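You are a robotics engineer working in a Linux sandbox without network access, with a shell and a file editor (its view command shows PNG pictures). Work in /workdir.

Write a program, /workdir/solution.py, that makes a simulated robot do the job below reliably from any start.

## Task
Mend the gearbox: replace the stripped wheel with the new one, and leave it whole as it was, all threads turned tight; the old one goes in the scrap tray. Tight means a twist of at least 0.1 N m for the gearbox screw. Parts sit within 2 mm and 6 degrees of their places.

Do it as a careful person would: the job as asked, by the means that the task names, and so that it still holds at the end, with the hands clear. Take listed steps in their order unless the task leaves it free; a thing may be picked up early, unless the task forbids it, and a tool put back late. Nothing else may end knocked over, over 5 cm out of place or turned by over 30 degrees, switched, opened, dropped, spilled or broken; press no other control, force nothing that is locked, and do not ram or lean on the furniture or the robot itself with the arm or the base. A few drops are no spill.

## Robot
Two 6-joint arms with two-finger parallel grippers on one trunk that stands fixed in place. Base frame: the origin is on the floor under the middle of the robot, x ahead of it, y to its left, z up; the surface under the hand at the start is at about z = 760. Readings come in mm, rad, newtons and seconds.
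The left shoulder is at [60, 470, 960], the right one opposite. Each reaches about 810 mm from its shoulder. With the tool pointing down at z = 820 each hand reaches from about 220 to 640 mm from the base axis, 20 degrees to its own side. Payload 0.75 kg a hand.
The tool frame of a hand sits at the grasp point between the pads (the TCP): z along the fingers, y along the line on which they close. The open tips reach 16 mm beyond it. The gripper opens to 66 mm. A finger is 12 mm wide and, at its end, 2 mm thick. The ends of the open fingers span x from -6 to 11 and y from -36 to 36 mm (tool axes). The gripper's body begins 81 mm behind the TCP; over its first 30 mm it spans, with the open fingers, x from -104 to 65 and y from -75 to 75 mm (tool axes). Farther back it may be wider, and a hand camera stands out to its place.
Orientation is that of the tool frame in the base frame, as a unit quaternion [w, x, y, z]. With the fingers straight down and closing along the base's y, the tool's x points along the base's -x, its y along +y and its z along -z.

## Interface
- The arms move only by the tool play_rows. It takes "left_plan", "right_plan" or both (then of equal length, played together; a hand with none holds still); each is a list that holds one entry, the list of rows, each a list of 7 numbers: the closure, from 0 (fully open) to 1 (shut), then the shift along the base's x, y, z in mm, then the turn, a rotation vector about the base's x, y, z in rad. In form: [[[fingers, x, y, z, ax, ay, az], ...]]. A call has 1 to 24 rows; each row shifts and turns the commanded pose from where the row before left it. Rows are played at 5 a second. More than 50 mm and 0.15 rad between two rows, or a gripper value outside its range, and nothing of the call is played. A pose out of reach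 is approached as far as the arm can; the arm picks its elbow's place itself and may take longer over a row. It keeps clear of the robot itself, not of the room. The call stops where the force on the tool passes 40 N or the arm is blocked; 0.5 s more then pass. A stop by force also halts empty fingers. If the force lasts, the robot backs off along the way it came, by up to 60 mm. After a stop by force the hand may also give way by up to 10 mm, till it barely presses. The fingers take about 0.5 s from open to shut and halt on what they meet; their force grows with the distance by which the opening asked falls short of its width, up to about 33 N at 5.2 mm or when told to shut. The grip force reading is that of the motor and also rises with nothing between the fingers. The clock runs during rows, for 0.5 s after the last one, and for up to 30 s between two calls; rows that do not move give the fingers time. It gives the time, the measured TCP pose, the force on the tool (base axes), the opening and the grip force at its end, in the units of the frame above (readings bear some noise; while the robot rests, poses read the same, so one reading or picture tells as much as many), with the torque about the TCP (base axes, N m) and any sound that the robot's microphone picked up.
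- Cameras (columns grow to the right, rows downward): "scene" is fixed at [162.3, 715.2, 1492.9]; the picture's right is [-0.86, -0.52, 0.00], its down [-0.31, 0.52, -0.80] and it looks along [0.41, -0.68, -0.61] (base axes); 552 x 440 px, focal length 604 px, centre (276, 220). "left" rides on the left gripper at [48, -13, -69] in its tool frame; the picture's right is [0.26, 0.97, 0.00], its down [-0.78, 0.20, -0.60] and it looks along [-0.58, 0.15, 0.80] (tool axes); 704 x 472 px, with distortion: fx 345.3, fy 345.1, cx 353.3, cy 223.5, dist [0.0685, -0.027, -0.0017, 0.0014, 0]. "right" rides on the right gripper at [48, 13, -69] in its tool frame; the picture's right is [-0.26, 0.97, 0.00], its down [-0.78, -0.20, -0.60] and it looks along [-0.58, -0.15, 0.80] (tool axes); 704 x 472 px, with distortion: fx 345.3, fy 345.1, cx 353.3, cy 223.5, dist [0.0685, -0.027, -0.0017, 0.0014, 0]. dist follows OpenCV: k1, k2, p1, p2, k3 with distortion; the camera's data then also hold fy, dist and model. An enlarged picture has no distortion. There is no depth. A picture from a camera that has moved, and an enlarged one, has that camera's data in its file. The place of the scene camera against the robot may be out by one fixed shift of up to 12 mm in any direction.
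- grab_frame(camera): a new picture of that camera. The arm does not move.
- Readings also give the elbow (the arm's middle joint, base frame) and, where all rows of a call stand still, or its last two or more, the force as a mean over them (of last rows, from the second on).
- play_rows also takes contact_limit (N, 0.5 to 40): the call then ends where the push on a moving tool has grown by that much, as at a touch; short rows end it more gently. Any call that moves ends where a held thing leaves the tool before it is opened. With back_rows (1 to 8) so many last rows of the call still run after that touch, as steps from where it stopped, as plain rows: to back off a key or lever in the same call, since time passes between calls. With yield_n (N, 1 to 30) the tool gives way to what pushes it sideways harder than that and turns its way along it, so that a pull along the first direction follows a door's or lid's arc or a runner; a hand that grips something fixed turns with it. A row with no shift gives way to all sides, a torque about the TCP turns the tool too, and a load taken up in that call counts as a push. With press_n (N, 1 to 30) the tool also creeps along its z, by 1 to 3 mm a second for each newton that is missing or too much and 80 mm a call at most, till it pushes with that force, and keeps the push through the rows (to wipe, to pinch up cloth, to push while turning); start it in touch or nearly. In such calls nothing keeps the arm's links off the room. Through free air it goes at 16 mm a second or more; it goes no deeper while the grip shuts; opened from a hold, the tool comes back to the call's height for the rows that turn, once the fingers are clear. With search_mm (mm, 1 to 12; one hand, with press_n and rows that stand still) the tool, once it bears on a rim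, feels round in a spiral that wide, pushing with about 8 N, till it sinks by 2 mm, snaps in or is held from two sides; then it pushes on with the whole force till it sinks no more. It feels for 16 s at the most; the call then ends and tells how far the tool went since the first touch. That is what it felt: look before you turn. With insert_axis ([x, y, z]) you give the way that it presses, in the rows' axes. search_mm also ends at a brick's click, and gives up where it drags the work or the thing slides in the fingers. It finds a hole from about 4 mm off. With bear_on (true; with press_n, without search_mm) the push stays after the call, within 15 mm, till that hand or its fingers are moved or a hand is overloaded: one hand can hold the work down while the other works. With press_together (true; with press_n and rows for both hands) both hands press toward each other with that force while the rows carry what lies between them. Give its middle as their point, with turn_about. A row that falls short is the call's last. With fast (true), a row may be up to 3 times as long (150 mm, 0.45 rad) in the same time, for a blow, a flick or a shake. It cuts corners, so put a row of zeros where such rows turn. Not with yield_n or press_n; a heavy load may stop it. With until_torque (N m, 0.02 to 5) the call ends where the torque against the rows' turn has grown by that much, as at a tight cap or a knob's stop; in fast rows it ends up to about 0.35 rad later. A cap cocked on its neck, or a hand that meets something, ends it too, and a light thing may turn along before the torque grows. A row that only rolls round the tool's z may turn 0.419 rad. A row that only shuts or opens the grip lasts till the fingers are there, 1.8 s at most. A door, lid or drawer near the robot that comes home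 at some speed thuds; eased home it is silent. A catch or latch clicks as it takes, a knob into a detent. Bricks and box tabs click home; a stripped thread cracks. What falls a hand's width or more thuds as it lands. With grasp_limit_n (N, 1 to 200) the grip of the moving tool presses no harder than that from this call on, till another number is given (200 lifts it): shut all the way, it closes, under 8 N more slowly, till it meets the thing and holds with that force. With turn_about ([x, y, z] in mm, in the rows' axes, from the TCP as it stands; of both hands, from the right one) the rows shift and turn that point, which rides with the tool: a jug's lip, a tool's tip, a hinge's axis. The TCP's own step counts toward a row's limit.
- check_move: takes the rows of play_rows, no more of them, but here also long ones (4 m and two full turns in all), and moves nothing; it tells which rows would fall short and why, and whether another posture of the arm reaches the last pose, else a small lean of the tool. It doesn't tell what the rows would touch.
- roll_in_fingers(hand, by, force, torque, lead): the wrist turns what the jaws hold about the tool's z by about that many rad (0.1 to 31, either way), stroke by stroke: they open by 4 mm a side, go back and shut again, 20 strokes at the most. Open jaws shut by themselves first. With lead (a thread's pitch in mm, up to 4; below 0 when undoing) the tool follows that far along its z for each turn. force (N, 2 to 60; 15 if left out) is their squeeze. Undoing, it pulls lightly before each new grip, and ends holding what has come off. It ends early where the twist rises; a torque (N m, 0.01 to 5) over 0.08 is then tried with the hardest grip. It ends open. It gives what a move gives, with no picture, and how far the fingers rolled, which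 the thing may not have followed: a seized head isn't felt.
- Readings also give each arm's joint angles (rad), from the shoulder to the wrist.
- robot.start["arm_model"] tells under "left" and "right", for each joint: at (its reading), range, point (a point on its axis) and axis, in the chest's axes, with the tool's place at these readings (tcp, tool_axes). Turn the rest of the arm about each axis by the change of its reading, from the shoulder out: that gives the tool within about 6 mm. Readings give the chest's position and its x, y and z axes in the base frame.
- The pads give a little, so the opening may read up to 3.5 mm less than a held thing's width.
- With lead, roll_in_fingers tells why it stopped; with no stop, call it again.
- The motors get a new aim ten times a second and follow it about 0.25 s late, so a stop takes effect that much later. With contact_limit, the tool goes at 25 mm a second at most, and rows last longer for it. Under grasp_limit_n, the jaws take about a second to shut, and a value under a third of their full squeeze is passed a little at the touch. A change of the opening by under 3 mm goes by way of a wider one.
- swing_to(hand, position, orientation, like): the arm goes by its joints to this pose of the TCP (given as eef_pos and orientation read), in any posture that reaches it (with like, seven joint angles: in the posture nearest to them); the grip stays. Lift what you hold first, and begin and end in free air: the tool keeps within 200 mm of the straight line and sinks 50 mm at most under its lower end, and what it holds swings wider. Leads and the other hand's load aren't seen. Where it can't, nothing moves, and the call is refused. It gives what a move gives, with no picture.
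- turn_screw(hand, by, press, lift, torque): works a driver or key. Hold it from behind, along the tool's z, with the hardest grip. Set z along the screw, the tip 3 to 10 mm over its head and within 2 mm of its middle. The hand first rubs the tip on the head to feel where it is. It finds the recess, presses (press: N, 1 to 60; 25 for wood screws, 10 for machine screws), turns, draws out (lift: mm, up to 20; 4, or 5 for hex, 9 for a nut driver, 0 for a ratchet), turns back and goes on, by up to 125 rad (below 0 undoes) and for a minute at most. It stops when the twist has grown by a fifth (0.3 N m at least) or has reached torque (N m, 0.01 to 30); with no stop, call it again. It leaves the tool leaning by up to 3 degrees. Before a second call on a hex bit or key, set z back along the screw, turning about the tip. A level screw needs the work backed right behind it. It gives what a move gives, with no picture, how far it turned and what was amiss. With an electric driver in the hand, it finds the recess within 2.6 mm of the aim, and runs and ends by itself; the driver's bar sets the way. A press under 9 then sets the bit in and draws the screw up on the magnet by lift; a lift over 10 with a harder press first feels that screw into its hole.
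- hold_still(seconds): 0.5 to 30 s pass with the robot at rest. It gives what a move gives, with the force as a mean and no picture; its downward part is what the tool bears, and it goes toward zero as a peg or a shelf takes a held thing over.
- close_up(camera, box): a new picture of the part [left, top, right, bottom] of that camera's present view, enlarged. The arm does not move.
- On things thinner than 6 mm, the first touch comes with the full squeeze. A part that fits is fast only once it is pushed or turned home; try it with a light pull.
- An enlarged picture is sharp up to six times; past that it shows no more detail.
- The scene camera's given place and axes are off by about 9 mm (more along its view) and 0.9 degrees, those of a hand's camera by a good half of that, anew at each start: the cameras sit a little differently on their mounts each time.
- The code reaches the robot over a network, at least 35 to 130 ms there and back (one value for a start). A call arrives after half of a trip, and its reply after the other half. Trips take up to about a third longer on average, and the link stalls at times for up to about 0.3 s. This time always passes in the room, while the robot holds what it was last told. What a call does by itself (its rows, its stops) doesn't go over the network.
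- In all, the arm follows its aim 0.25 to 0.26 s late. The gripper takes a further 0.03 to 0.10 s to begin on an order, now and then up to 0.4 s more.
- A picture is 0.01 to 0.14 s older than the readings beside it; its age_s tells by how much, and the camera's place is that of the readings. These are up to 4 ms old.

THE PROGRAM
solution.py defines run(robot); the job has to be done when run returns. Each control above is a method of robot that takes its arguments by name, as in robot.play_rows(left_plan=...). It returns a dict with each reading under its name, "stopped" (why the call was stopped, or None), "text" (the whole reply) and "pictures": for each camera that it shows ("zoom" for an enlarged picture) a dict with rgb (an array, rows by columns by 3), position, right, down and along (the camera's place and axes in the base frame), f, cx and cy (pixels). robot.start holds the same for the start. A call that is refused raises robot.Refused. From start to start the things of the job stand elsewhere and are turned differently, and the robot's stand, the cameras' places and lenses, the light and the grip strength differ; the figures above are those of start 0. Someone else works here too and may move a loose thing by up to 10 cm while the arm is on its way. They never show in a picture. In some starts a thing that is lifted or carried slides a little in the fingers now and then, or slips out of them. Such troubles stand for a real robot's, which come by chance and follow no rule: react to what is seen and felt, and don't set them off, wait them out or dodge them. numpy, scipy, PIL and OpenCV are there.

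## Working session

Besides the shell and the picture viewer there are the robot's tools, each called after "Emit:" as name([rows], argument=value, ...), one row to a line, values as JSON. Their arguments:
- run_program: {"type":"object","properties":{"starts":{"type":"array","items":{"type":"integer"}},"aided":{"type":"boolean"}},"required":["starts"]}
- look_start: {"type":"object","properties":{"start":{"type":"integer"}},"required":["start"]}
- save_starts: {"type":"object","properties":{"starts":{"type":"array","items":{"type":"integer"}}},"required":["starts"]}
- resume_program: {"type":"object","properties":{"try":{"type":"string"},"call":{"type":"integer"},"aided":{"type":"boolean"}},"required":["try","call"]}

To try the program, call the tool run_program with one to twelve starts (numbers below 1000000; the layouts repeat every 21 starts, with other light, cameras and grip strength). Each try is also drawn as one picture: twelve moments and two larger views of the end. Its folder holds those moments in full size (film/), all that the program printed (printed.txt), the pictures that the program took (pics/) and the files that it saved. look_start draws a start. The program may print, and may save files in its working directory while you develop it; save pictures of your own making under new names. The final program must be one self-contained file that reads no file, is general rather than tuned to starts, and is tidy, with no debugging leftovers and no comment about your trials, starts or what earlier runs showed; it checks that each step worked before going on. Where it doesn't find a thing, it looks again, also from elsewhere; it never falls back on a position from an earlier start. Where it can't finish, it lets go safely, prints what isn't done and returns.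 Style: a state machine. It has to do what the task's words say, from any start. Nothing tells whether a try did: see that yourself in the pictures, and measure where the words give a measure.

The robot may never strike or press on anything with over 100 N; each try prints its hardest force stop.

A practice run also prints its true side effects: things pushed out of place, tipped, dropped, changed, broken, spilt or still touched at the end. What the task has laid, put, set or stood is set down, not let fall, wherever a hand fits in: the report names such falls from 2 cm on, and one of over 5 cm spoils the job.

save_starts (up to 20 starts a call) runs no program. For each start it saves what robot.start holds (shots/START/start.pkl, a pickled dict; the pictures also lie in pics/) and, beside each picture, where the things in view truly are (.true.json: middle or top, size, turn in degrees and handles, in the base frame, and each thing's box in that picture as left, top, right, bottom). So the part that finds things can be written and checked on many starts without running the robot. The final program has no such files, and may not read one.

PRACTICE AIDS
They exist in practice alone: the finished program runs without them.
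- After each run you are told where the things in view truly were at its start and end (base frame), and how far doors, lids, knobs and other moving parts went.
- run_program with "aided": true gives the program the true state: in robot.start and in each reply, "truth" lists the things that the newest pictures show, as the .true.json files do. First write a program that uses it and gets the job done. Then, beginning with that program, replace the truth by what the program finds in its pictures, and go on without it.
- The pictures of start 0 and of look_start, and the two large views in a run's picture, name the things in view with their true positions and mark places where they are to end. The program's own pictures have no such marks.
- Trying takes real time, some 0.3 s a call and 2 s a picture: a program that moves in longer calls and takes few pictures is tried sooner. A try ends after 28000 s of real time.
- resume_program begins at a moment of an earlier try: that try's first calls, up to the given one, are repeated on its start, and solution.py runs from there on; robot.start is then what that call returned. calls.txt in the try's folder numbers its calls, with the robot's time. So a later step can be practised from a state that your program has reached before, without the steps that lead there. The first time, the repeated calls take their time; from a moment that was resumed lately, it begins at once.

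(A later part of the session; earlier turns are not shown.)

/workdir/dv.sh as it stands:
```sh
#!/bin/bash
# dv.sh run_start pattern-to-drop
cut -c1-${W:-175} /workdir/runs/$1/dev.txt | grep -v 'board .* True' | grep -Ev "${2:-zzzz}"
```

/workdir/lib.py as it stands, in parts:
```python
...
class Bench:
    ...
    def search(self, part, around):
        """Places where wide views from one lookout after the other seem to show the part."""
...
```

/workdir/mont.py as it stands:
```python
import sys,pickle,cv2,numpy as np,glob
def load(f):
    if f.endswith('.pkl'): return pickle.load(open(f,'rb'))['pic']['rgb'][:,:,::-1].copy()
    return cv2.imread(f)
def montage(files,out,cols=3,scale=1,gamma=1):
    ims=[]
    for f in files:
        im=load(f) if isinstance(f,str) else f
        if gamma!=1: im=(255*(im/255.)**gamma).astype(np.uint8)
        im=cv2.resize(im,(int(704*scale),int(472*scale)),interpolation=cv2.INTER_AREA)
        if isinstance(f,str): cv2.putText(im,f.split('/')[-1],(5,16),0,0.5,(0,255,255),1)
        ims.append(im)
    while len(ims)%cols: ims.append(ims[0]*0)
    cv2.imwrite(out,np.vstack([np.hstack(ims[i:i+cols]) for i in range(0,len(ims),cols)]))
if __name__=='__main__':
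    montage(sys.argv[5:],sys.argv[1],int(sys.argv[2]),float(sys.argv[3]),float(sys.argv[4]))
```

```bash
cd /workdir; W=190 ./dv.sh 040_start28 'spot|fingers' | sed -n '/^\[7[5-9]/,/^\[116/p'; echo;  W=190 ./dv.sh 040_start35 'spot|fingers' | sed -n '/^\[20[3-9]/,/^\[237/p'
```

```text
[76 154]    land x1 miss (0.2,-0.1,-0.7) shift (0.7,0.3,-0.1) F [-8.3, -13.1, 4.5] gap 9.9 bend 0.99
[77 159]   stroke -2.90..2.90 True gap 9.9 9.9 grip 22.5 end (-0.0,0.0,-1.7) F [8.1, 12.2, 2.8] M -0.09
[80 165]    head (-0.6,-0.3,51.8)
[80 165]   ncc 0.24 (-31.8,-44.1,0.0) T(32,45,47 y-90 t0) T(-32,-44,52 y120 t0)
[83 170]    land x1 miss (-0.3,-0.4,-0.7) shift (0.8,0.2,-0.3) F [1.4, 2.0, 8.0] gap 9.9 bend 0.98
[84 174]   stroke -2.90..2.90 True gap 9.9 9.9 grip 22.9 end (-0.4,-0.4,-1.7) F [2.3, 2.1, 4.8] M -0.09
[87 179]    head (0.0,-0.1,52.7)
[87 179]   ncc 0.32 (-31.8,-44.2,0.0) T(32,45,47 y-90 t0) T(-32,-44,53 y90 t0)
[90 184]    land x1 miss (-0.7,-0.6,-0.7) shift (1.0,-0.2,-0.3) F [-3.3, -3.2, 8.9] gap 9.8 bend 0.94
[91 186]   stroke -0.50..2.90 True gap 9.8 9.8 grip 23.2 end (0.1,-0.4,-1.2) F [8.4, 13.8, 1.0] M -0.1
[95 194]    head (-0.1,0.6,53.2)
[98 198]    head (0.4,0.6,53.2)
[98 198]   rise 5.63 top 52.82 (-31.6,-43.5,0.0) T(32,45,47 y-90 t0) T(-32,-44,53 y-73 t0)
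[102 204]    head (0.1,0.6,52.8)
[102 204]   ncc 0.34 (-31.5,-43.1,0.0) T(32,45,47 y-90 t0) T(-32,-44,53 y-73 t0)
[105 208]    land x1 miss (0.2,-0.6,-0.8) shift (1.0,-0.5,-0.9) F [1.5, 4.1, 7.4] gap 9.8 bend 0.98
[106 213]   stroke -2.90..2.90 True gap 9.8 9.7 grip 22.9 end (-3.0,-1.9,-5.5) F [7.4, 11.5, 5.9] M -0.12
[109 218]    head (-5.5,-1.2,53.2)
[109 218] undo the screws: a screw is not where it was
[110 219] ===== UNDO_SCREWS
[113 223]    head (3.4,-5.0,53.2)
[116 227]    head (-6.0,3.8,53.2)

[204 379]    land x1 miss (-0.4,-0.5,-1.0) shift (-0.9,-0.2,-0.7) F [2.7, -3.0, 10.4] gap 9.5 bend 0.95
[205 382]   stroke -1.80..2.30 True gap 9.5 9.5 grip 32.3 end (0.3,0.5,-1.4) F [6.1, -8.1, 4.8] M -0.11
[208 387]    head (-0.1,0.1,52.5)
[208 387]   ncc 0.12 (-30.7,-47.2,0.0) T(31,44,53 y-170 t0) T(-32,-47,53 y-142 t0)
[211 391]    land x1 miss (0.1,0.8,-0.9) shift (-1.0,-0.1,-0.8) F [4.9, -6.3, 10.4] gap 9.9 bend 0.92
[212 393]   stroke -0.85..1.35 True gap 9.9 9.9 grip 32.6 end (-0.9,0.2,-1.0) F [6.4, -6.7, 3.8] M -0.13
[216 398]    head (-0.3,0.1,52.7)
[219 402]    head (-0.1,0.1,52.7)
[219 402]   rise 5.92 top 52.59 (-30.9,-47.0,0.0) T(30,44,53 y-170 t0) T(-32,-47,53 y-16 t0)
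[223 406]    head (0.3,0.1,52.6)
[223 406]   ncc 0.08 (-30.7,-46.9,0.0) T(30,44,53 y-170 t0) T(-32,-47,53 y-16 t0)
[226 410]    land x1 miss (0.2,0.7,-0.5) shift (-1.2,-0.1,-0.7) F [-4.3, 4.0, 9.0] gap 10.1 bend 0.94
[227 414]   stroke -1.80..2.30 True gap 10.1 10.1 grip 31.7 end (-1.5,2.8,-5.7) F [2.7, -4.1, 3.8] M -0.13
[230 419]    head (4.4,5.0,52.7)
[230 419] undo the screws: a screw is not where it was
[231 421] ===== UNDO_SCREWS
[234 423]    head (2.4,5.9,52.7)
[237 427]    head (-0.1,-6.1,52.7)
```

```bash
cd /workdir; W=190 ./dv.sh 040_start23 'fingers left|fingers right' | sed -n '/COVER_OFF/,$p'
```

```text
[263 510] ===== COVER_OFF
[269 520]   spot new wheel 200 (-7.9,224.0,-0.8 y0.3 t0.4) n99 s0.98 dev0.9 light T(-8,224,0 y82 t0) 0.4s
[272 524]   spot new wheel 25 (-7.6,223.5,-0.9 y0.3 t0.3) n114 s0.95 dev0.3 light T(-8,224,0 y82 t0) 0.1s
[276 529]   spot cover 25 (-1.4,0.3,34.0 y54.9 t0.1) n113 s0.69 dev0.8 dark T(-1,0,34 y-125 t0) 1.2s
[276 529]   pick cover (-1.4,0.3,34.0 y54.9 t0.1) lean 22.5
[280 537]    down x2 miss (0.2,-0.5,-0.2) shift (0.1,-1.7,1.2) F [2.4, -1.5, 3.7] bend 0.71
[282 540]   picked gap 26.5 F [0.2, -1.3, -4.8]
[285 542]   hold cover True gap 26.5 (38.1,140.2,70.0 y55.3 t1.7) n62 s0.78 dev0.5 step (0.2,-0.1,0.1,-0.1,-2.5,0.2) T(38,141,69 y-125 t1)
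[286 544]    down x1 miss (0.7,-1.5,1.1) shift (0.2,-0.4,0.3) F [1.5, -1.0, 2.3] bend 1.29
[288 546]   lowered -0.4 (37.8,137.5,-0.1 y55.2 t0.3) F [-3.2, 3.2, 7.0] gap 26.5
[288 546]   release cover (37.8,137.5,-0.1 y55.2 t0.3)
[294 553]   spot cover 25 (37.6,138.0,0.2 y55.2 t0.6) n106 s0.82 dev0.6 dark T(38,138,0 y-125 t0) 1.1s
[294 553] ===== RING_OFF
[298 558]   spot thrust ring 25 (-0.4,-0.5,41.9 y55.1 t0.3) n66 s0.76 dev0.4 brass T(-1,0,42 y-91 t0) 0.4s
[298 558]   pick thrust ring (-0.4,-0.5,41.9 y55.1 t0.3) lean 22.6
[302 566]    down x2 miss (-1.5,-0.3,-0.4) shift (-0.4,-2.1,-0.2) F [1.4, -2.2, 2.7] bend 0.71
[304 568]   picked gap 28.4 F [-0.5, -0.8, -5.9]
[306 570] take off the thrust ring: the thrust ring has left the fingers
[307 572] ===== RING_OFF
[310 574]   spot thrust ring 25 (-58.4,105.5,-1.0 y0.4 t0.6) n77 s0.91 dev1.1 brass T(-59,106,0 y-84 t0) 0.1s
[310 574] ===== SCRAP_WHEEL
[316 584]    board right False n17 s1.00 dev0.9 innov (-0.1,0.7,-0.3) resid (-0.1,0.7,-0.3)
[316 584]   spot scrap tray 25 (92.1,-274.3,7.4 y-0.0 t0.2) n80 s0.94 dev0.6 red T(95,-270,0 y-90 t0) 0.3s
[320 589]   spot stripped wheel 25 (-0.4,0.1,13.9 y55.0 t0.4) n89 s0.74 dev0.4 tan T(-1,0,14 y-93 t0) 0.4s
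[320 589]   pick stripped wheel (-0.4,0.1,13.9 y-45.0 t0.4) lean 10.3
[323 594]    down x1 miss (-0.9,1.3,-0.0) shift (-0.3,0.4,-0.0) F [2.4, -0.4, 3.7] bend 1.20
[325 597]   picked gap 22.9 F [0.3, 0.5, -6.4]
[328 600]   hold stripped wheel True gap 22.9 (93.7,-277.2,77.1 y-0.9 t0.5) n84 s0.97 dev0.3 step (-0.1,-0.2,-0.1,-0.1,0.4,0.0) T(94,-277,77 y-48 t0)
[329 602]    down x1 miss (-1.2,2.0,-0.3) shift (-0.4,0.6,-0.1) F [-0.8, -0.3, 2.4] bend 1.44
[331 604]   lowered -2.6 (93.1,-276.5,4.7 y-0.2 t0.1) F [1.8, 0.7, 2.4] gap 22.9
[331 604]   release stripped wheel (93.1,-276.5,4.7 y-0.2 t0.1)
[337 611]    board right False n18 s1.00 dev0.8 innov (0.0,0.7,-0.2) resid (0.0,0.7,-0.2)
[337 611]   spot scrap tray 25 (91.0,-275.0,8.3 y-0.0 t0.1) n80 s0.92 dev0.9 red T(95,-270,0 y-90 t0) 0.1s
[340 613]    board right False n19 s1.00 dev0.9 innov (-0.2,0.7,-0.4) resid (-0.2,0.7,-0.4)
[340 613]   spot stripped wheel 25 (93.2,-276.5,4.2 y-1.2 t0.3) n112 s0.93 dev0.6 tan T(93,-276,4 y-48 t0) 0.1s
[340 613] ===== WHEEL_ON
[346 624]   housing (-0.7,0.0,0.0 y55.0 t0.0) n139 s0.78 dev0.8
[346 624]   seated new wheel False (-0.8,-0.1,13.9 y55.0 t0.4) n37 s0.31 dev0.6 light T(-8,224,0 y82 t0)
[350 629]   spot new wheel 25 (-7.6,223.1,-0.6 y0.0 t0.4) n113 s0.94 dev0.3 light T(-8,224,0 y82 t0) 0.1s
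[350 629]   pick new wheel (-7.6,223.1,-0.6 y70.0 t0.4) lean 22.8
[353 635]    down x1 miss (-1.0,-1.8,1.0) shift (-0.3,-0.5,0.3) F [0.3, 1.8, 3.2] bend 1.83
[355 638]   picked gap 0.0 F [-0.6, -0.2, -5.6]
[356 639] STOP swing_to: stopped (left hand): the held thing left the tool; the commanded pose is now the measured one
[357 642] fit the new wheel: the new wheel has left the fingers
[358 643] ===== WHEEL_ON
[358 643] END t 643 cpu 50
```

```bash
cd /workdir; python3 - <<'E'
import pickle
log=pickle.load(open('runs/040_start23/log.pkl','rb'))
for n,name,k,r in log:
    if n in (303,304,305,306,354,355,356,357):
        print(n,name,r.get('time_s'),r.get('left_eef_pos'),r.get('left_finger_gap'),r.get('left_gripper_force'),r.get('stopped'), len(k.get('left_plan',[[]])[0]))
        print('    ',[l for l in r['text'].split('\n') if not l.startswith(('left_','right_','chest','time_s','truth'))][:4])
E
cat runs/040_start23/printed.txt | tail -5; ls runs/040_start23 | grep -v '^[vk]0'
```

```text
303 play_rows 566.8 [452.5, -61.7, 832.1] 28.6 32.7 None 1
     ["left joints allow a turn about the tool's z of: [2.967, -2.967]"]
304 play_rows 568.2 [450.8, -59.0, 855.6] 28.4 33.1 None 4
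     ["left joints allow a turn about the tool's z of: [2.967, -2.967]"]
305 swing_to 569.1 [450.6, -58.6, 853.9] 28.4 32.5 None 0
     []
306 play_rows 570.5 [387.1, 27.1, 861.2] 14.8 0.0 None 4
     ["left joints allow a turn about the tool's z of: [2.967, -2.967]"]
354 play_rows 636.3 [446.1, 163.7, 805.2] 22.0 32.7 None 1
     ["left joints allow a turn about the tool's z of: [2.967, -2.967]"]
355 play_rows 638.4 [446.5, 163.8, 879.4] 0.0 26.0 None 7
     ["left joints allow a turn about the tool's z of: [2.967, -2.967]"]
356 swing_to 639.2 [446.7, 164.3, 880.3] 0.0 26.3 stopped (left hand): the held thing left the tool; the commanded pose is now the measured one 0
     ['stopped (left hand): the held thing left the tool; the commanded pose is now the measured one']
357 play_rows 642.0 [450.2, -59.4, 876.2] 0.0 26.3 None 9
     ["left joints allow a turn about the tool's z of: [2.967, -2.967]"]
0@0 1@33 [65] undo the screws: the right hand does not get down to its place
1@66 [80] undo the screws: the right arm was stopped: stopped in row 18 (right hand): the held thing left the tool; the commanded pose is now the measured one
1@81 2@263 3@294 [306] take off the thrust ring: the thrust ring has left the fingers
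3@307 4@310 5@340 [357] fit the new wheel: the new wheel has left the fingers
5@358 [358] END t 643 cpu 50
calls.txt
dev.txt
film
film.png
first.pkl
log.pkl
pics
printed.txt
solution.py
states.pkl
```

```bash
cd /workdir; W=190 ./dv.sh 040_start37 'fingers left|fingers right' | sed -n '/SCRAP_WHEEL/,/WHEEL_ON/p' | awk 'NR<22 || /hold|pick|lower|release|True|tan|=====/' | head -50; echo; W=190 ./dv.sh 040_start29 'fingers left|fingers right' | sed -n '/SCRAP_WHEEL/,/WHEEL_ON/p'
```

```text
[284 462] ===== SCRAP_WHEEL
[290 471]    board right False n25 s1.00 dev1.1 innov (1.3,1.9,-0.1) resid (1.3,1.9,-0.1)
[290 471]   spot scrap tray 25 (96.4,-272.4,1.2 y-0.1 t0.1) n91 s0.94 dev0.8 red T(95,-270,0 y-90 t0) 0.4s
[294 477]   spot stripped wheel 25 None   T(0,0,14 y-91 t0) 0.4s
[294 477]   spot stripped wheel 130 None   T(0,0,14 y-91 t0) 0.5s
[294 477]   spot stripped wheel 130 None   T(0,0,14 y-91 t0) 0.4s
[300 488]   spot stripped wheel 200 (1.0,-0.7,12.8 y0.3 t0.3) n91 s0.76 dev2.2 tan T(0,0,14 y-91 t0) 0.7s
[305 498]   spot stripped wheel 25 None   T(0,0,14 y-91 t0) 0.3s
[305 498]   spot stripped wheel 130 None   T(0,0,14 y-91 t0) 0.4s
[305 498]   spot stripped wheel 130 None   T(0,0,14 y-91 t0) 0.4s
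[311 509]   spot stripped wheel 200 None   T(0,0,14 y-91 t0) 0.6s
[311 509]   spot stripped wheel 200 None   T(0,0,14 y-91 t0) 0.6s
[314 514]   spot stripped wheel 200 None   T(0,0,14 y-91 t0) 0.8s
[314 514]   spot stripped wheel 200 None   T(0,0,14 y-91 t0) 1.0s
[317 520]   spot stripped wheel 200 None   T(0,0,14 y-91 t0) 1.1s
[317 520]   spot stripped wheel 200 None   T(0,0,14 y-91 t0) 1.1s
[320 526]   spot stripped wheel 200 None   T(0,0,14 y-91 t0) 1.0s
[320 526]   spot stripped wheel 200 None   T(0,0,14 y-91 t0) 1.0s
[323 534]   spot stripped wheel 200 None   T(0,0,14 y-91 t0) 0.7s
[323 534]   spot stripped wheel 200 None   T(0,0,14 y-91 t0) 0.9s
[326 539]   spot stripped wheel 200 None   T(0,0,14 y-91 t0) 0.7s
[342 566]   spot stripped wheel 200 (0.9,-0.2,13.3 y1.2 t0.7) n89 s0.74 dev2.2 tan T(0,0,14 y-91 t0) 0.7s
[384 650]   spot stripped wheel 200 (0.5,-0.4,13.7 y-1.0 t0.8) n90 s0.75 dev2.3 tan T(0,0,14 y-91 t0) 1.2s
[424 739] ===== SCRAP_WHEEL
[439 764]   spot stripped wheel 200 (0.9,-0.7,13.0 y0.5 t0.5) n91 s0.76 dev2.2 tan T(0,0,14 y-91 t0) 0.6s
[453 793]   spot stripped wheel 200 (10.7,-10.1,1.2 y-0.0 t3.6) n41 s0.65 dev0.7 tan T(0,0,14 y-91 t0) 1.0s
[489 867]   spot stripped wheel 200 (0.6,-0.1,13.2 y1.1 t0.8) n92 s0.77 dev2.2 tan T(0,0,14 y-91 t0) 0.7s
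[531 967]   spot stripped wheel 200 (-0.3,-0.9,12.7 y-0.6 t1.5) n84 s0.76 dev2.1 tan T(0,0,14 y-91 t0) 1.1s
[536 980]   spot stripped wheel 25 (0.4,0.4,14.4 y-0.6 t0.1) n74 s0.62 dev2.4 tan T(0,0,14 y-91 t0) 0.7s
[536 980]   pick stripped wheel (0.4,0.4,14.4 y-30.6 t0.1) lean 35.1
[542 990]   picked gap 22.4 F [-0.5, 0.2, -6.4]
[545 994]   hold stripped wheel True gap 22.4 (102.6,-271.3,65.9 y-0.5 t0.4) n48 s0.61 dev0.4 step (0.3,-0.1,0.8,-0.1,0.1,0.1) T(102,-274,66 y-61 t0)
[548 998]   lowered 2.8 (101.2,-268.4,3.6 y-0.2 t0.9) F [-0.6, -1.3, 6.4] gap 22.4
[548 998]   release stripped wheel (101.2,-268.4,3.6 y-0.2 t0.9)
[557 1008]   spot stripped wheel 25 (101.0,-269.7,2.8 y-0.2 t0.5) n118 s0.98 dev1.0 tan T(100,-271,4 y-61 t0) 0.2s
[557 1008] ===== WHEEL_ON

[290 477] ===== SCRAP_WHEEL
[296 487]    board right False n25 s1.00 dev1.6 innov (1.3,1.7,-0.1) resid (1.3,1.7,-0.1)
[296 487]   spot scrap tray 25 (77.1,-272.8,1.0 y-0.1 t0.8) n81 s0.94 dev3.1 red T(95,-270,0 y-90 t0) 0.1s
[300 491]   spot stripped wheel 25 (-0.4,0.4,14.1 y55.4 t0.2) n78 s0.65 dev0.4 tan T(0,0,14 y-90 t0) 0.7s
[300 491]   pick stripped wheel (-0.4,0.4,14.1 y-29.6 t0.2) lean 22.7
[303 497]    down x1 miss (0.1,0.6,1.2) shift (0.0,0.2,0.4) F [3.4, 4.2, 5.8] bend 0.76
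[305 499]   picked gap 22.7 F [-1.1, -2.1, -6.0]
[308 503]   hold stripped wheel True gap 22.7 (77.8,-276.5,72.0 y-0.6 t0.4) n57 s0.72 dev0.3 step (0.1,-0.2,0.4,-0.2,0.0,0.1) T(78,-276,73 y-61 t1)
[309 505]    down x1 miss (-2.9,-1.4,-12.6) shift () F [-1.4, -3.5, 16.7] bend 1.56
[309 505] put the stripped wheel in the scrap tray: the right hand does not get down to its place
[313 508]   hold stripped wheel True gap 22.4 (78.5,-274.9,74.5 y-1.1 t0.9) n59 s0.75 dev0.6 step (0.0,0.0,-0.2,-0.6,0.5,0.6) T(79,-274,76 y-61 t1)
[314 510]    down x1 miss (-2.4,1.8,-0.1) shift (-0.7,0.5,-0.0) F [2.0, 0.1, 2.8] bend 1.58
[316 512]   lowered 2.0 (80.3,-273.4,3.0 y-0.7 t0.9) F [2.9, 0.7, 6.5] gap 22.4
[316 512]   release stripped wheel (80.3,-273.4,3.0 y-0.7 t0.9)
[319 515] ===== SCRAP_WHEEL
[323 519]   spot scrap tray 25 (94.0,-270.8,0.8 y-0.2 t0.6) n102 s0.85 dev0.4 red T(91,-270,0 y-90 t0) 0.1s
[326 522]   spot stripped wheel 25 (80.4,-271.8,2.7 y-1.2 t0.3) n116 s0.97 dev0.6 tan T(79,-272,4 y-61 t0) 0.1s
[326 522] ===== WHEEL_ON
```

```bash
cd /workdir; python3 mont.py v/m.png 2 0.9 0.8 runs/040_start37/v0294_spot.jpg runs/040_start29/v0296_spot.jpg runs/040_start23/v0316_spot.jpg runs/040_start37/v0545_hold.jpg
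```

```text
(no output)
```

View /workdir/v/m.png

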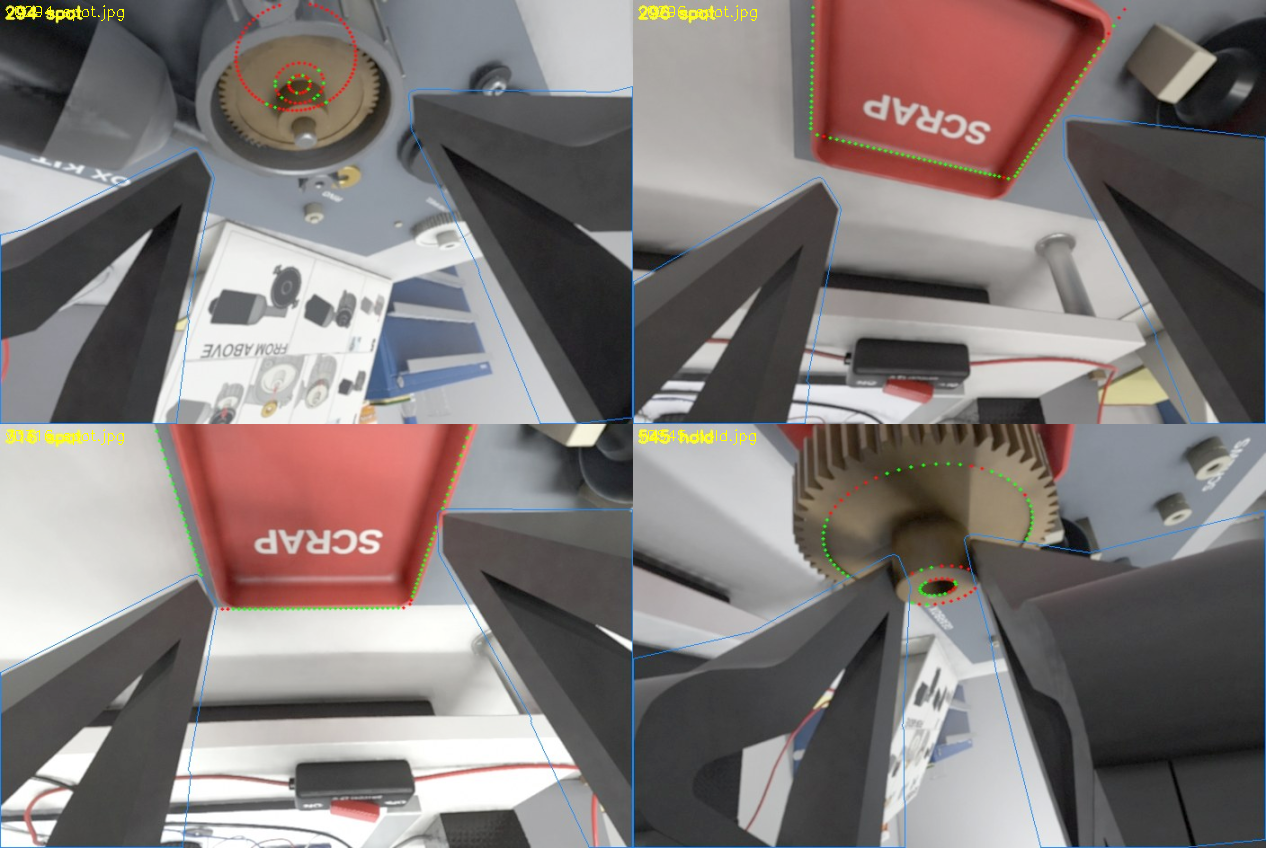

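```bash
cd /workdir; W=170 ./dv.sh 040_start26 'fingers left|fingers right|head|land x1|land x2|down x[23]' | sed -n '/DO_UP/,$p' | awk '/rise/{c++} c>=4' | sed -e 's/gap [0-9.]* [0-9.]* grip//' | cut -c1-135 | head -64
```

```text
[561 930]   rise 6.54 top 52.46 (-30.5,-44.8,0.0) T(33,44,47 y-142 t0) T(-31,-45,53 y-128 t0)
[565 936]   ncc -0.03 (-30.4,-44.9,0.0) T(33,44,47 y-142 t0) T(-31,-45,53 y-128 t0)
[569 945]    down x4 miss (-0.3,-0.3,0.9) shift (-1.7,-0.1,2.2) F [1.5, 1.9, 2.7] bend 0.61
[571 947]    land x4 miss (-0.9,-0.3,-0.7) shift (-1.7,-0.1,2.2) F [9.9, 12.5, 4.5] gap 9.3 bend 0.63
[572 952]   stroke 2.90..-2.90 True  32.7 end (-0.6,-0.9,-0.5) F [8.8, 11.2, 5.6] M 0.13
[575 958]   ncc 0.30 (-30.4,-45.0,0.0) T(33,44,47 y-142 t0) T(-31,-45,52 y-97 t0)
[579 967]   stroke 2.90..-2.90 True  33.0 end (-0.2,-0.6,-0.4) F [-2.5, -2.8, 4.5] M 0.14
[582 974]   ncc 0.50 (-30.3,-44.9,0.0) T(33,44,47 y-142 t0) T(-31,-45,51 y-66 t0)
[586 982]   stroke 2.90..-2.90 True  32.4 end (0.0,-0.1,-0.4) F [8.3, 10.6, 7.7] M 0.14
[589 989]   ncc 0.26 (-30.5,-44.7,0.0) T(33,44,47 y-142 t0) T(-31,-45,50 y-37 t0)
[593 998]   stroke 2.90..-2.90 True  32.7 end (-0.4,-0.7,-0.6) F [7.7, 12.2, 4.7] M 0.08
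[596 1005]   ncc 0.32 (-30.4,-44.7,0.0) T(33,44,47 y-142 t0) T(-31,-45,49 y-8 t0)
[601 1014]    land x3 miss (-1.4,-0.8,-0.6) shift (-1.4,0.4,3.4) F [11.7, 14.0, 2.6] gap 9.6 bend 0.61
[602 1018]   stroke 2.90..-2.90 True  33.3 end (-0.9,-1.4,-0.3) F [8.9, 10.9, 6.0] M 0.1
[605 1024]   ncc 0.43 (-30.3,-44.3,0.0) T(33,44,47 y-142 t0) T(-31,-45,48 y22 t0)
[609 1033]   stroke 2.80..-2.75 True  32.8 end (-0.0,-0.3,-0.5) F [2.1, 3.5, 5.1] M 0.17
[616 1044]   rise 1.00 top 46.92 (-29.9,-44.8,0.0) T(33,44,47 y-142 t0) T(-31,-45,48 y64 t0)
[620 1048]   ncc 0.22 (-30.2,-44.6,0.0) T(33,44,47 y-142 t0) T(-31,-45,48 y64 t0)
[624 1055]   stroke 0.50..-0.45 True  33.7 end (-0.4,-0.4,-0.5) F [-10.2, -13.1, 3.7] M 0.11
[627 1058]   ncc 0.04 (-30.2,-44.5,0.0) T(33,44,47 y-142 t0) T(-31,-45,47 y10 t0)
[632 1068]    land x3 miss (0.2,-0.1,-0.6) shift (-1.1,0.5,3.5) F [-11.3, -16.2, 0.3] gap 9.6 bend 0.52
[633 1069]   stroke 0.50..-0.45 True  33.2 end (-0.1,0.1,-0.8) F [-2.8, -0.5, 5.3] M 0.08
[636 1073]   ncc 0.20 (-30.4,-44.6,0.0) T(33,44,47 y-142 t0) T(-31,-45,47 y-44 t0)
[640 1082]    down x4 miss (-0.6,-0.7,-0.5) shift (-0.5,-0.2,1.5) F [0.9, 0.9, 3.8] bend 0.51
[642 1084]    land x4 miss (0.1,-0.6,-0.7) shift (-0.5,-0.2,1.5) F [-11.2, -14.6, 0.5] gap 9.6 bend 0.54
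[643 1086]   stroke 0.50..-0.45 True  33.1 end (-0.7,-0.2,-0.6) F [-6.4, -7.0, 1.9] M 0.12
[646 1090]   ncc -0.07 (-30.5,-44.7,0.0) T(33,45,47 y-142 t0) T(-31,-45,47 y-98 t0)
[651 1098]   stroke 0.50..-0.45 True  32.7 end (-1.4,-1.0,-0.4) F [-0.1, 0.0, 4.8] M 0.15
[654 1102]   ncc -0.15 (-30.4,-44.4,0.0) T(33,45,47 y-142 t0) T(-31,-45,47 y-142 t0)
[658 1108]   stroke 0.50..-0.45 True  32.7 end (-1.0,-0.4,-0.3) F [-9.1, -13.2, 1.5] M 0.24
[661 1112]   ncc 0.48 (-30.2,-44.3,0.0) T(33,45,47 y-142 t0) T(-31,-45,47 y-161 t0)
[665 1118]   stroke 0.50..-0.45 True  33.0 end (-2.5,-1.3,-0.5) F [6.7, 7.1, 5.9] M 0.21
[668 1122]   ncc 0.97 (-30.3,-44.3,0.0) T(33,45,47 y-142 t0) T(-31,-45,47 y-162 t0)
[672 1131]    down x4 miss (-0.0,-0.8,0.2) shift (-0.7,-0.1,4.5) F [10.6, 13.2, -1.2] bend 0.47
[674 1133]    land x4 miss (0.0,-0.3,-0.6) shift (-0.7,-0.1,4.5) F [12.6, 15.4, 1.6] gap 9.6 bend 0.52
[675 1135]   stroke 0.50..-0.45 True  32.9 end (-2.0,-1.1,-0.5) F [0.2, 0.9, 3.2] M 0.2
[678 1138]   ncc 0.96 (-30.5,-44.4,0.0) T(33,45,47 y-142 t0) T(-31,-45,47 y-163 t0)
[686 1153]    land x6 miss (-0.1,-1.9,-1.0) shift (-0.4,0.1,4.3) F [4.2, 6.7, 1.1] gap 8.8 bend 0.52
[687 1158]   stroke 0.50..-0.45 0.05 True  33.2 end (-3.5,-1.8,-1.4) F [-7.3, -11.1, 1.8] M 0.23
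[690 1162]   ncc 0.93 (-30.5,-44.2,0.0) T(33,45,47 y-142 t0) T(-31,-45,47 y-164 t0)
[695 1174]   stroke 0.50..-0.45 0.05 True  33.0 end (-2.9,-1.3,-1.5) F [-5.3, -8.0, 2.7] M 0.22
[698 1178]   ncc 0.98 (-30.6,-44.2,0.0) T(32,45,47 y-141 t0) T(-31,-45,47 y-164 t0)
[702 1187]   stroke 0.50..-0.45 0.05 True  33.2 end (-2.4,-0.2,-0.4) F [-11.2, -14.8, 2.5] M 0.21
[705 1191]   ncc 0.95 (-30.9,-44.6,0.0) T(32,45,47 y-141 t0) T(-32,-45,47 y-167 t0)
[711 1198]   rise 1.59 top 47.51 (-31.0,-44.6,0.0) T(32,45,47 y-141 t0) T(-32,-45,47 y-167 t0)
[711 1198] turn the screws tight: a screw is stuck above its seat
[712 1200] ===== DO_UP_SCREWS
[718 1208]   rise 1.01 top 46.93 (-31.1,-45.1,0.0) T(32,45,47 y-141 t0) T(-32,-45,47 y-167 t0)
[722 1212]   ncc 0.83 (-31.1,-45.3,0.0) T(32,45,47 y-141 t0) T(-32,-45,47 y-167 t0)
[723 1214]    land x-1 miss (-1.1,-2.9,-12.6) shift (-0.3,1.0,3.6) F [2.5, 2.6, 3.1] gap 22.0 bend 0.50
[723 1214] turn the screws tight: the right hand does not get down to its place
[724 1216] ===== DO_UP_SCREWS
[730 1223]   rise 1.18 top 47.10 (-30.8,-45.3,0.0) T(32,45,47 y-141 t0) T(-32,-45,47 y-167 t0)
[734 1227]   ncc 0.97 (-30.9,-45.6,0.0) T(32,45,47 y-141 t0) T(-32,-45,47 y-167 t0)
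[736 1232]    land x0 miss (-2.7,-1.5,-13.6) shift (-0.3,1.0,3.6) F [5.5, 6.6, 0.6] gap 21.6 bend 0.47
[736 1232] turn the screws tight: the right hand does not get down to its place
[737 1233] ===== DO_UP_SCREWS
[743 1241]   rise 0.89 top 46.81 (-30.3,-45.0,0.0) T(32,45,47 y-141 t0) T(-32,-45,47 y-167 t0)
[747 1245]   ncc 0.99 (-30.8,-45.2,0.0) T(32,45,47 y-141 t0) T(-32,-45,47 y-167 t0)
[751 1251]   stroke 0.50..-0.45 True  33.0 end (0.4,-0.1,-0.7) F [8.3, 11.0, 3.6] M 0.18
[754 1254]   ncc 0.99 (-31.1,-45.4,0.0) T(32,45,47 y-141 t0) T(-32,-45,47 y-167 t0)
[759 1262]   stroke 0.50..-0.45 True  32.2 end (-2.7,-1.9,-0.6) F [7.0, 8.5, 2.8] M 0.24
[762 1266]   ncc 0.97 (-30.9,-45.1,0.0) T(32,45,47 y-141 t0) T(-32,-45,47 y-168 t0)
[767 1278]   stroke 0.50..-0.45 0.05 True  32.9 end (-0.2,-0.4,-0.4) F [10.0, 12.2, 6.9] M 0.17
```

```bash
cd /workdir; cat an3.py | head -30; python3 an3.py 040_start26 right 720 724; python3 an3.py 040_start26 right 734 737; python3 - <<'E'
import re,glob
for f in sorted(glob.glob('runs/040_*/dev.txt')):
    out={}
    for l in open(f):
        m=re.search(r'rise (\S+) top (\S+) \((\S+?),',l)
        if m:
            side=float(m[3])>0
            T=[t for t in re.findall(r'T\((\S+?),(\S+?),(\d+)',l) if (float(t[0])>0)==side]
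            if T: out.setdefault(side,[]).append('%.1f/%s'%(float(m[2]),T[0][2]))
    print(f[9:16],*[' '.join(v)+' |' for v in out.values()])
E
```

```text
import pickle,sys,numpy as np
np.set_printoptions(precision=2,suppress=True,linewidth=200)
run,h,a,b=sys.argv[1],sys.argv[2],int(sys.argv[3]),int(sys.argv[4])
for n,name,k,r in pickle.load(open(f'runs/{run}/log.pkl','rb')):
    if a<=n<=b and h+'_eef_pos' in r:
        rows=k.get(h+'_plan',[[]])[0]
        s=np.sum(rows,axis=0)[1:4] if rows else ''
        print(n,name,len(rows),s,'pos',r[h+'_eef_pos'],'F',r[h+'_wrist_force'],'gap',r[h+'_finger_gap'],'j',r[h+'_joint angles'],r.get('stopped') or '')
720 play_rows 6 [-1.91  3.91  1.18] pos [426.9, -4.6, 850.2] F [-10.3, -14.7, 0.0] gap 22.0 j [0.916, 1.086, 0.0, 0.476, -0.037, 1.581, -0.466] 
721 swing_to 0  pos [427.1, -4.2, 853.8] F [-11.4, -13.5, -0.2] gap 22.0 j [0.916, 1.091, 0.0, 0.452, -0.037, 1.599, -0.466] 
723 play_rows 5 [ -5.36   4.43 -15.52] pos [425.8, -0.1, 841.5] F [2.5, 2.6, 3.1] gap 22.0 j [0.922, 1.091, 0.0, 0.496, -0.035, 1.545, -0.466] 
724 play_rows 3 [ 3.58 -0.32 33.65] pos [425.4, -0.2, 867.9] F [-7.3, -8.7, -0.7] gap 26.5 j [0.922, 1.103, 0.0, 0.384, -0.035, 1.646, -0.466] 
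735 play_rows 6 [-4.39  4.25 -9.07] pos [423.2, -4.7, 829.2] F [11.5, 14.4, 1.5] gap 21.4 j [0.918, 1.091, 0.0, 0.538, -0.031, 1.529, -0.466] 
736 play_rows 8 [1.9  1.98 7.45] pos [427.6, -1.5, 842.3] F [5.5, 6.6, 0.6] gap 21.6 j [0.918, 1.103, 0.0, 0.468, -0.037, 1.567, -0.469] 
737 play_rows 3 [ 3.21 -3.68 25.48] pos [427.5, -1.6, 869.5] F [-5.5, -6.2, 1.6] gap 26.9 j [0.918, 1.15, 0.0, 0.283, -0.038, 1.709, -0.471] 
start22 47.5/47 53.2/53 | 47.1/47 53.1/53 |
start23 48.1/47 48.6/48 49.1/49 53.1/53 | 46.9/47 52.6/53 |
start24 46.5/47 52.3/53 52.9/53 46.9/48 45.8/47 | 46.5/47 52.2/53 52.1/53 47.0/48 46.1/47 |
start25 47.1/47 53.1/53 53.2/53 47.4/48 46.8/47 | 46.5/47 52.5/53 52.9/53 47.1/48 46.8/47 |
start26 45.9/47 52.3/53 52.5/53 46.9/48 47.5/47 46.9/47 47.1/47 46.8/47 46.6/47 | 46.7/47 52.6/53 53.3/53 47.8/48 46.9/47 |
start27 46.8/47 46.8/48 47.3/48 47.5/49 |
start28 47.2/47 52.8/53 |
start29 46.9/47 52.8/53 52.7/53 48.0/48 47.0/47 | 46.8/47 52.5/53 52.5/53 47.6/48 46.7/47 |
start35 46.9/47 52.9/53 | 46.7/47 52.6/53 45.0/54 |
start36 46.8/47 52.6/53 | 47.0/47 52.5/53 |
start37 46.6/47 52.4/53 | 46.6/47 52.2/53 |
start40 46.8/47 52.6/53 52.8/53 47.7/48 46.5/47 | 47.1/47 52.5/53 52.8/53 47.5/48 46.3/47 |
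```

```bash
cd /workdir; python3 an3.py 040_start27 right 49 52; python3 an3.py 040_start27 right 64 67; python3 an3.py 040_start23 left 355 358;  python3 an3.py 040_start23 left 306 307
```

```text
49 play_rows 1 [0. 0. 0.] pos [485.2, -11.9, 830.8] F [-2.2, -2.7, 5.8] gap 9.2 j [0.841, 1.047, 0.0, 0.628, -0.061, 1.279, 2.944] 
50 play_rows 18 [1.12 2.3  6.44] pos [480.8, -15.7, 834.9] F [11.0, 12.9, 1.9] gap 0.3 j [0.846, 1.002, 0.0, 0.703, -0.075, 1.25, -0.73] stopped in row 15 (right hand): the held thing left the tool; the commanded pose is now the measured one
51 play_rows 3 [ 0.38  0.26 38.15] pos [480.1, -18.9, 858.8] F [0.1, 0.4, -4.7] gap 14.1 j [0.845, 0.983, 0.0, 0.661, -0.073, 1.326, -0.721] 
52 swing_to 0  pos [480.3, -18.1, 861.4] F [3.8, 4.1, 1.2] gap 14.1 j [0.845, 0.983, 0.0, 0.654, -0.073, 1.33, -0.721] 
64 play_rows 1 [0. 0. 0.] pos [481.7, -13.9, 830.7] F [-10.1, -10.2, 7.4] gap 9.7 j [0.845, 1.031, 0.0, 0.66, -0.065, 1.274, 2.948] 
65 play_rows 19 [ 2.47 -0.16  9.42] pos [476.1, -13.9, 835.2] F [7.4, 9.0, 0.5] gap 0.0 j [0.852, 0.976, 0.0, 0.757, -0.068, 1.211, -0.515] stopped in row 15 (right hand): the held thing left the tool; the commanded pose is now the measured one
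66 play_rows 3 [ 0.75  0.61 39.27] pos [477.1, -17.4, 859.1] F [0.3, 0.2, -4.0] gap 14.0 j [0.848, 0.962, 0.0, 0.703, -0.068, 1.293, -0.511] 
67 swing_to 0  pos [477.0, -17.3, 860.3] F [-9.7, -11.6, -1.5] gap 14.0 j [0.846, 0.962, 0.0, 0.7, -0.066, 1.299, -0.511] 
355 play_rows 7 [ 4.86 -0.77 90.29] pos [446.5, 163.8, 879.4] F [-0.6, -0.2, -5.6] gap 0.0 j [0.67, 0.353, 0.0, 1.772, -0.002, 0.614, -0.021] 
356 swing_to 0  pos [446.7, 164.3, 880.3] F [0.9, -0.3, 0.1] gap 0.0 j [0.67, 0.351, 0.0, 1.772, -0.005, 0.616, -0.021] stopped (left hand): the held thing left the tool; the commanded pose is now the measured one
357 play_rows 9 [   2.59 -225.36    0.28] pos [450.2, -59.4, 876.2] F [-13.3, 17.0, -1.9] gap 0.0 j [0.934, 0.981, 0.0, 0.644, 0.005, 1.129, -0.023] 
358 play_rows 3 [-0.03  2.29 33.33] pos [449.5, -58.1, 899.2] F [-6.4, 7.4, -2.9] gap 13.9 j [0.934, 0.981, 0.0, 0.567, 0.003, 1.216, -0.024] 
306 play_rows 4 [-64.36  86.61  11.26] pos [387.1, 27.1, 861.2] F [6.6, -9.8, -2.7] gap 14.8 j [0.934, 0.553, 0.0, 1.494, 0.003, 0.705, -0.021] 
307 play_rows 3 [ 1.4  -2.28 29.99] pos [386.4, 28.4, 886.8] F [-0.9, 0.5, -4.8] gap 20.0 j [0.934, 0.513, 0.0, 1.47, 0.003, 0.775, -0.023] 
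```

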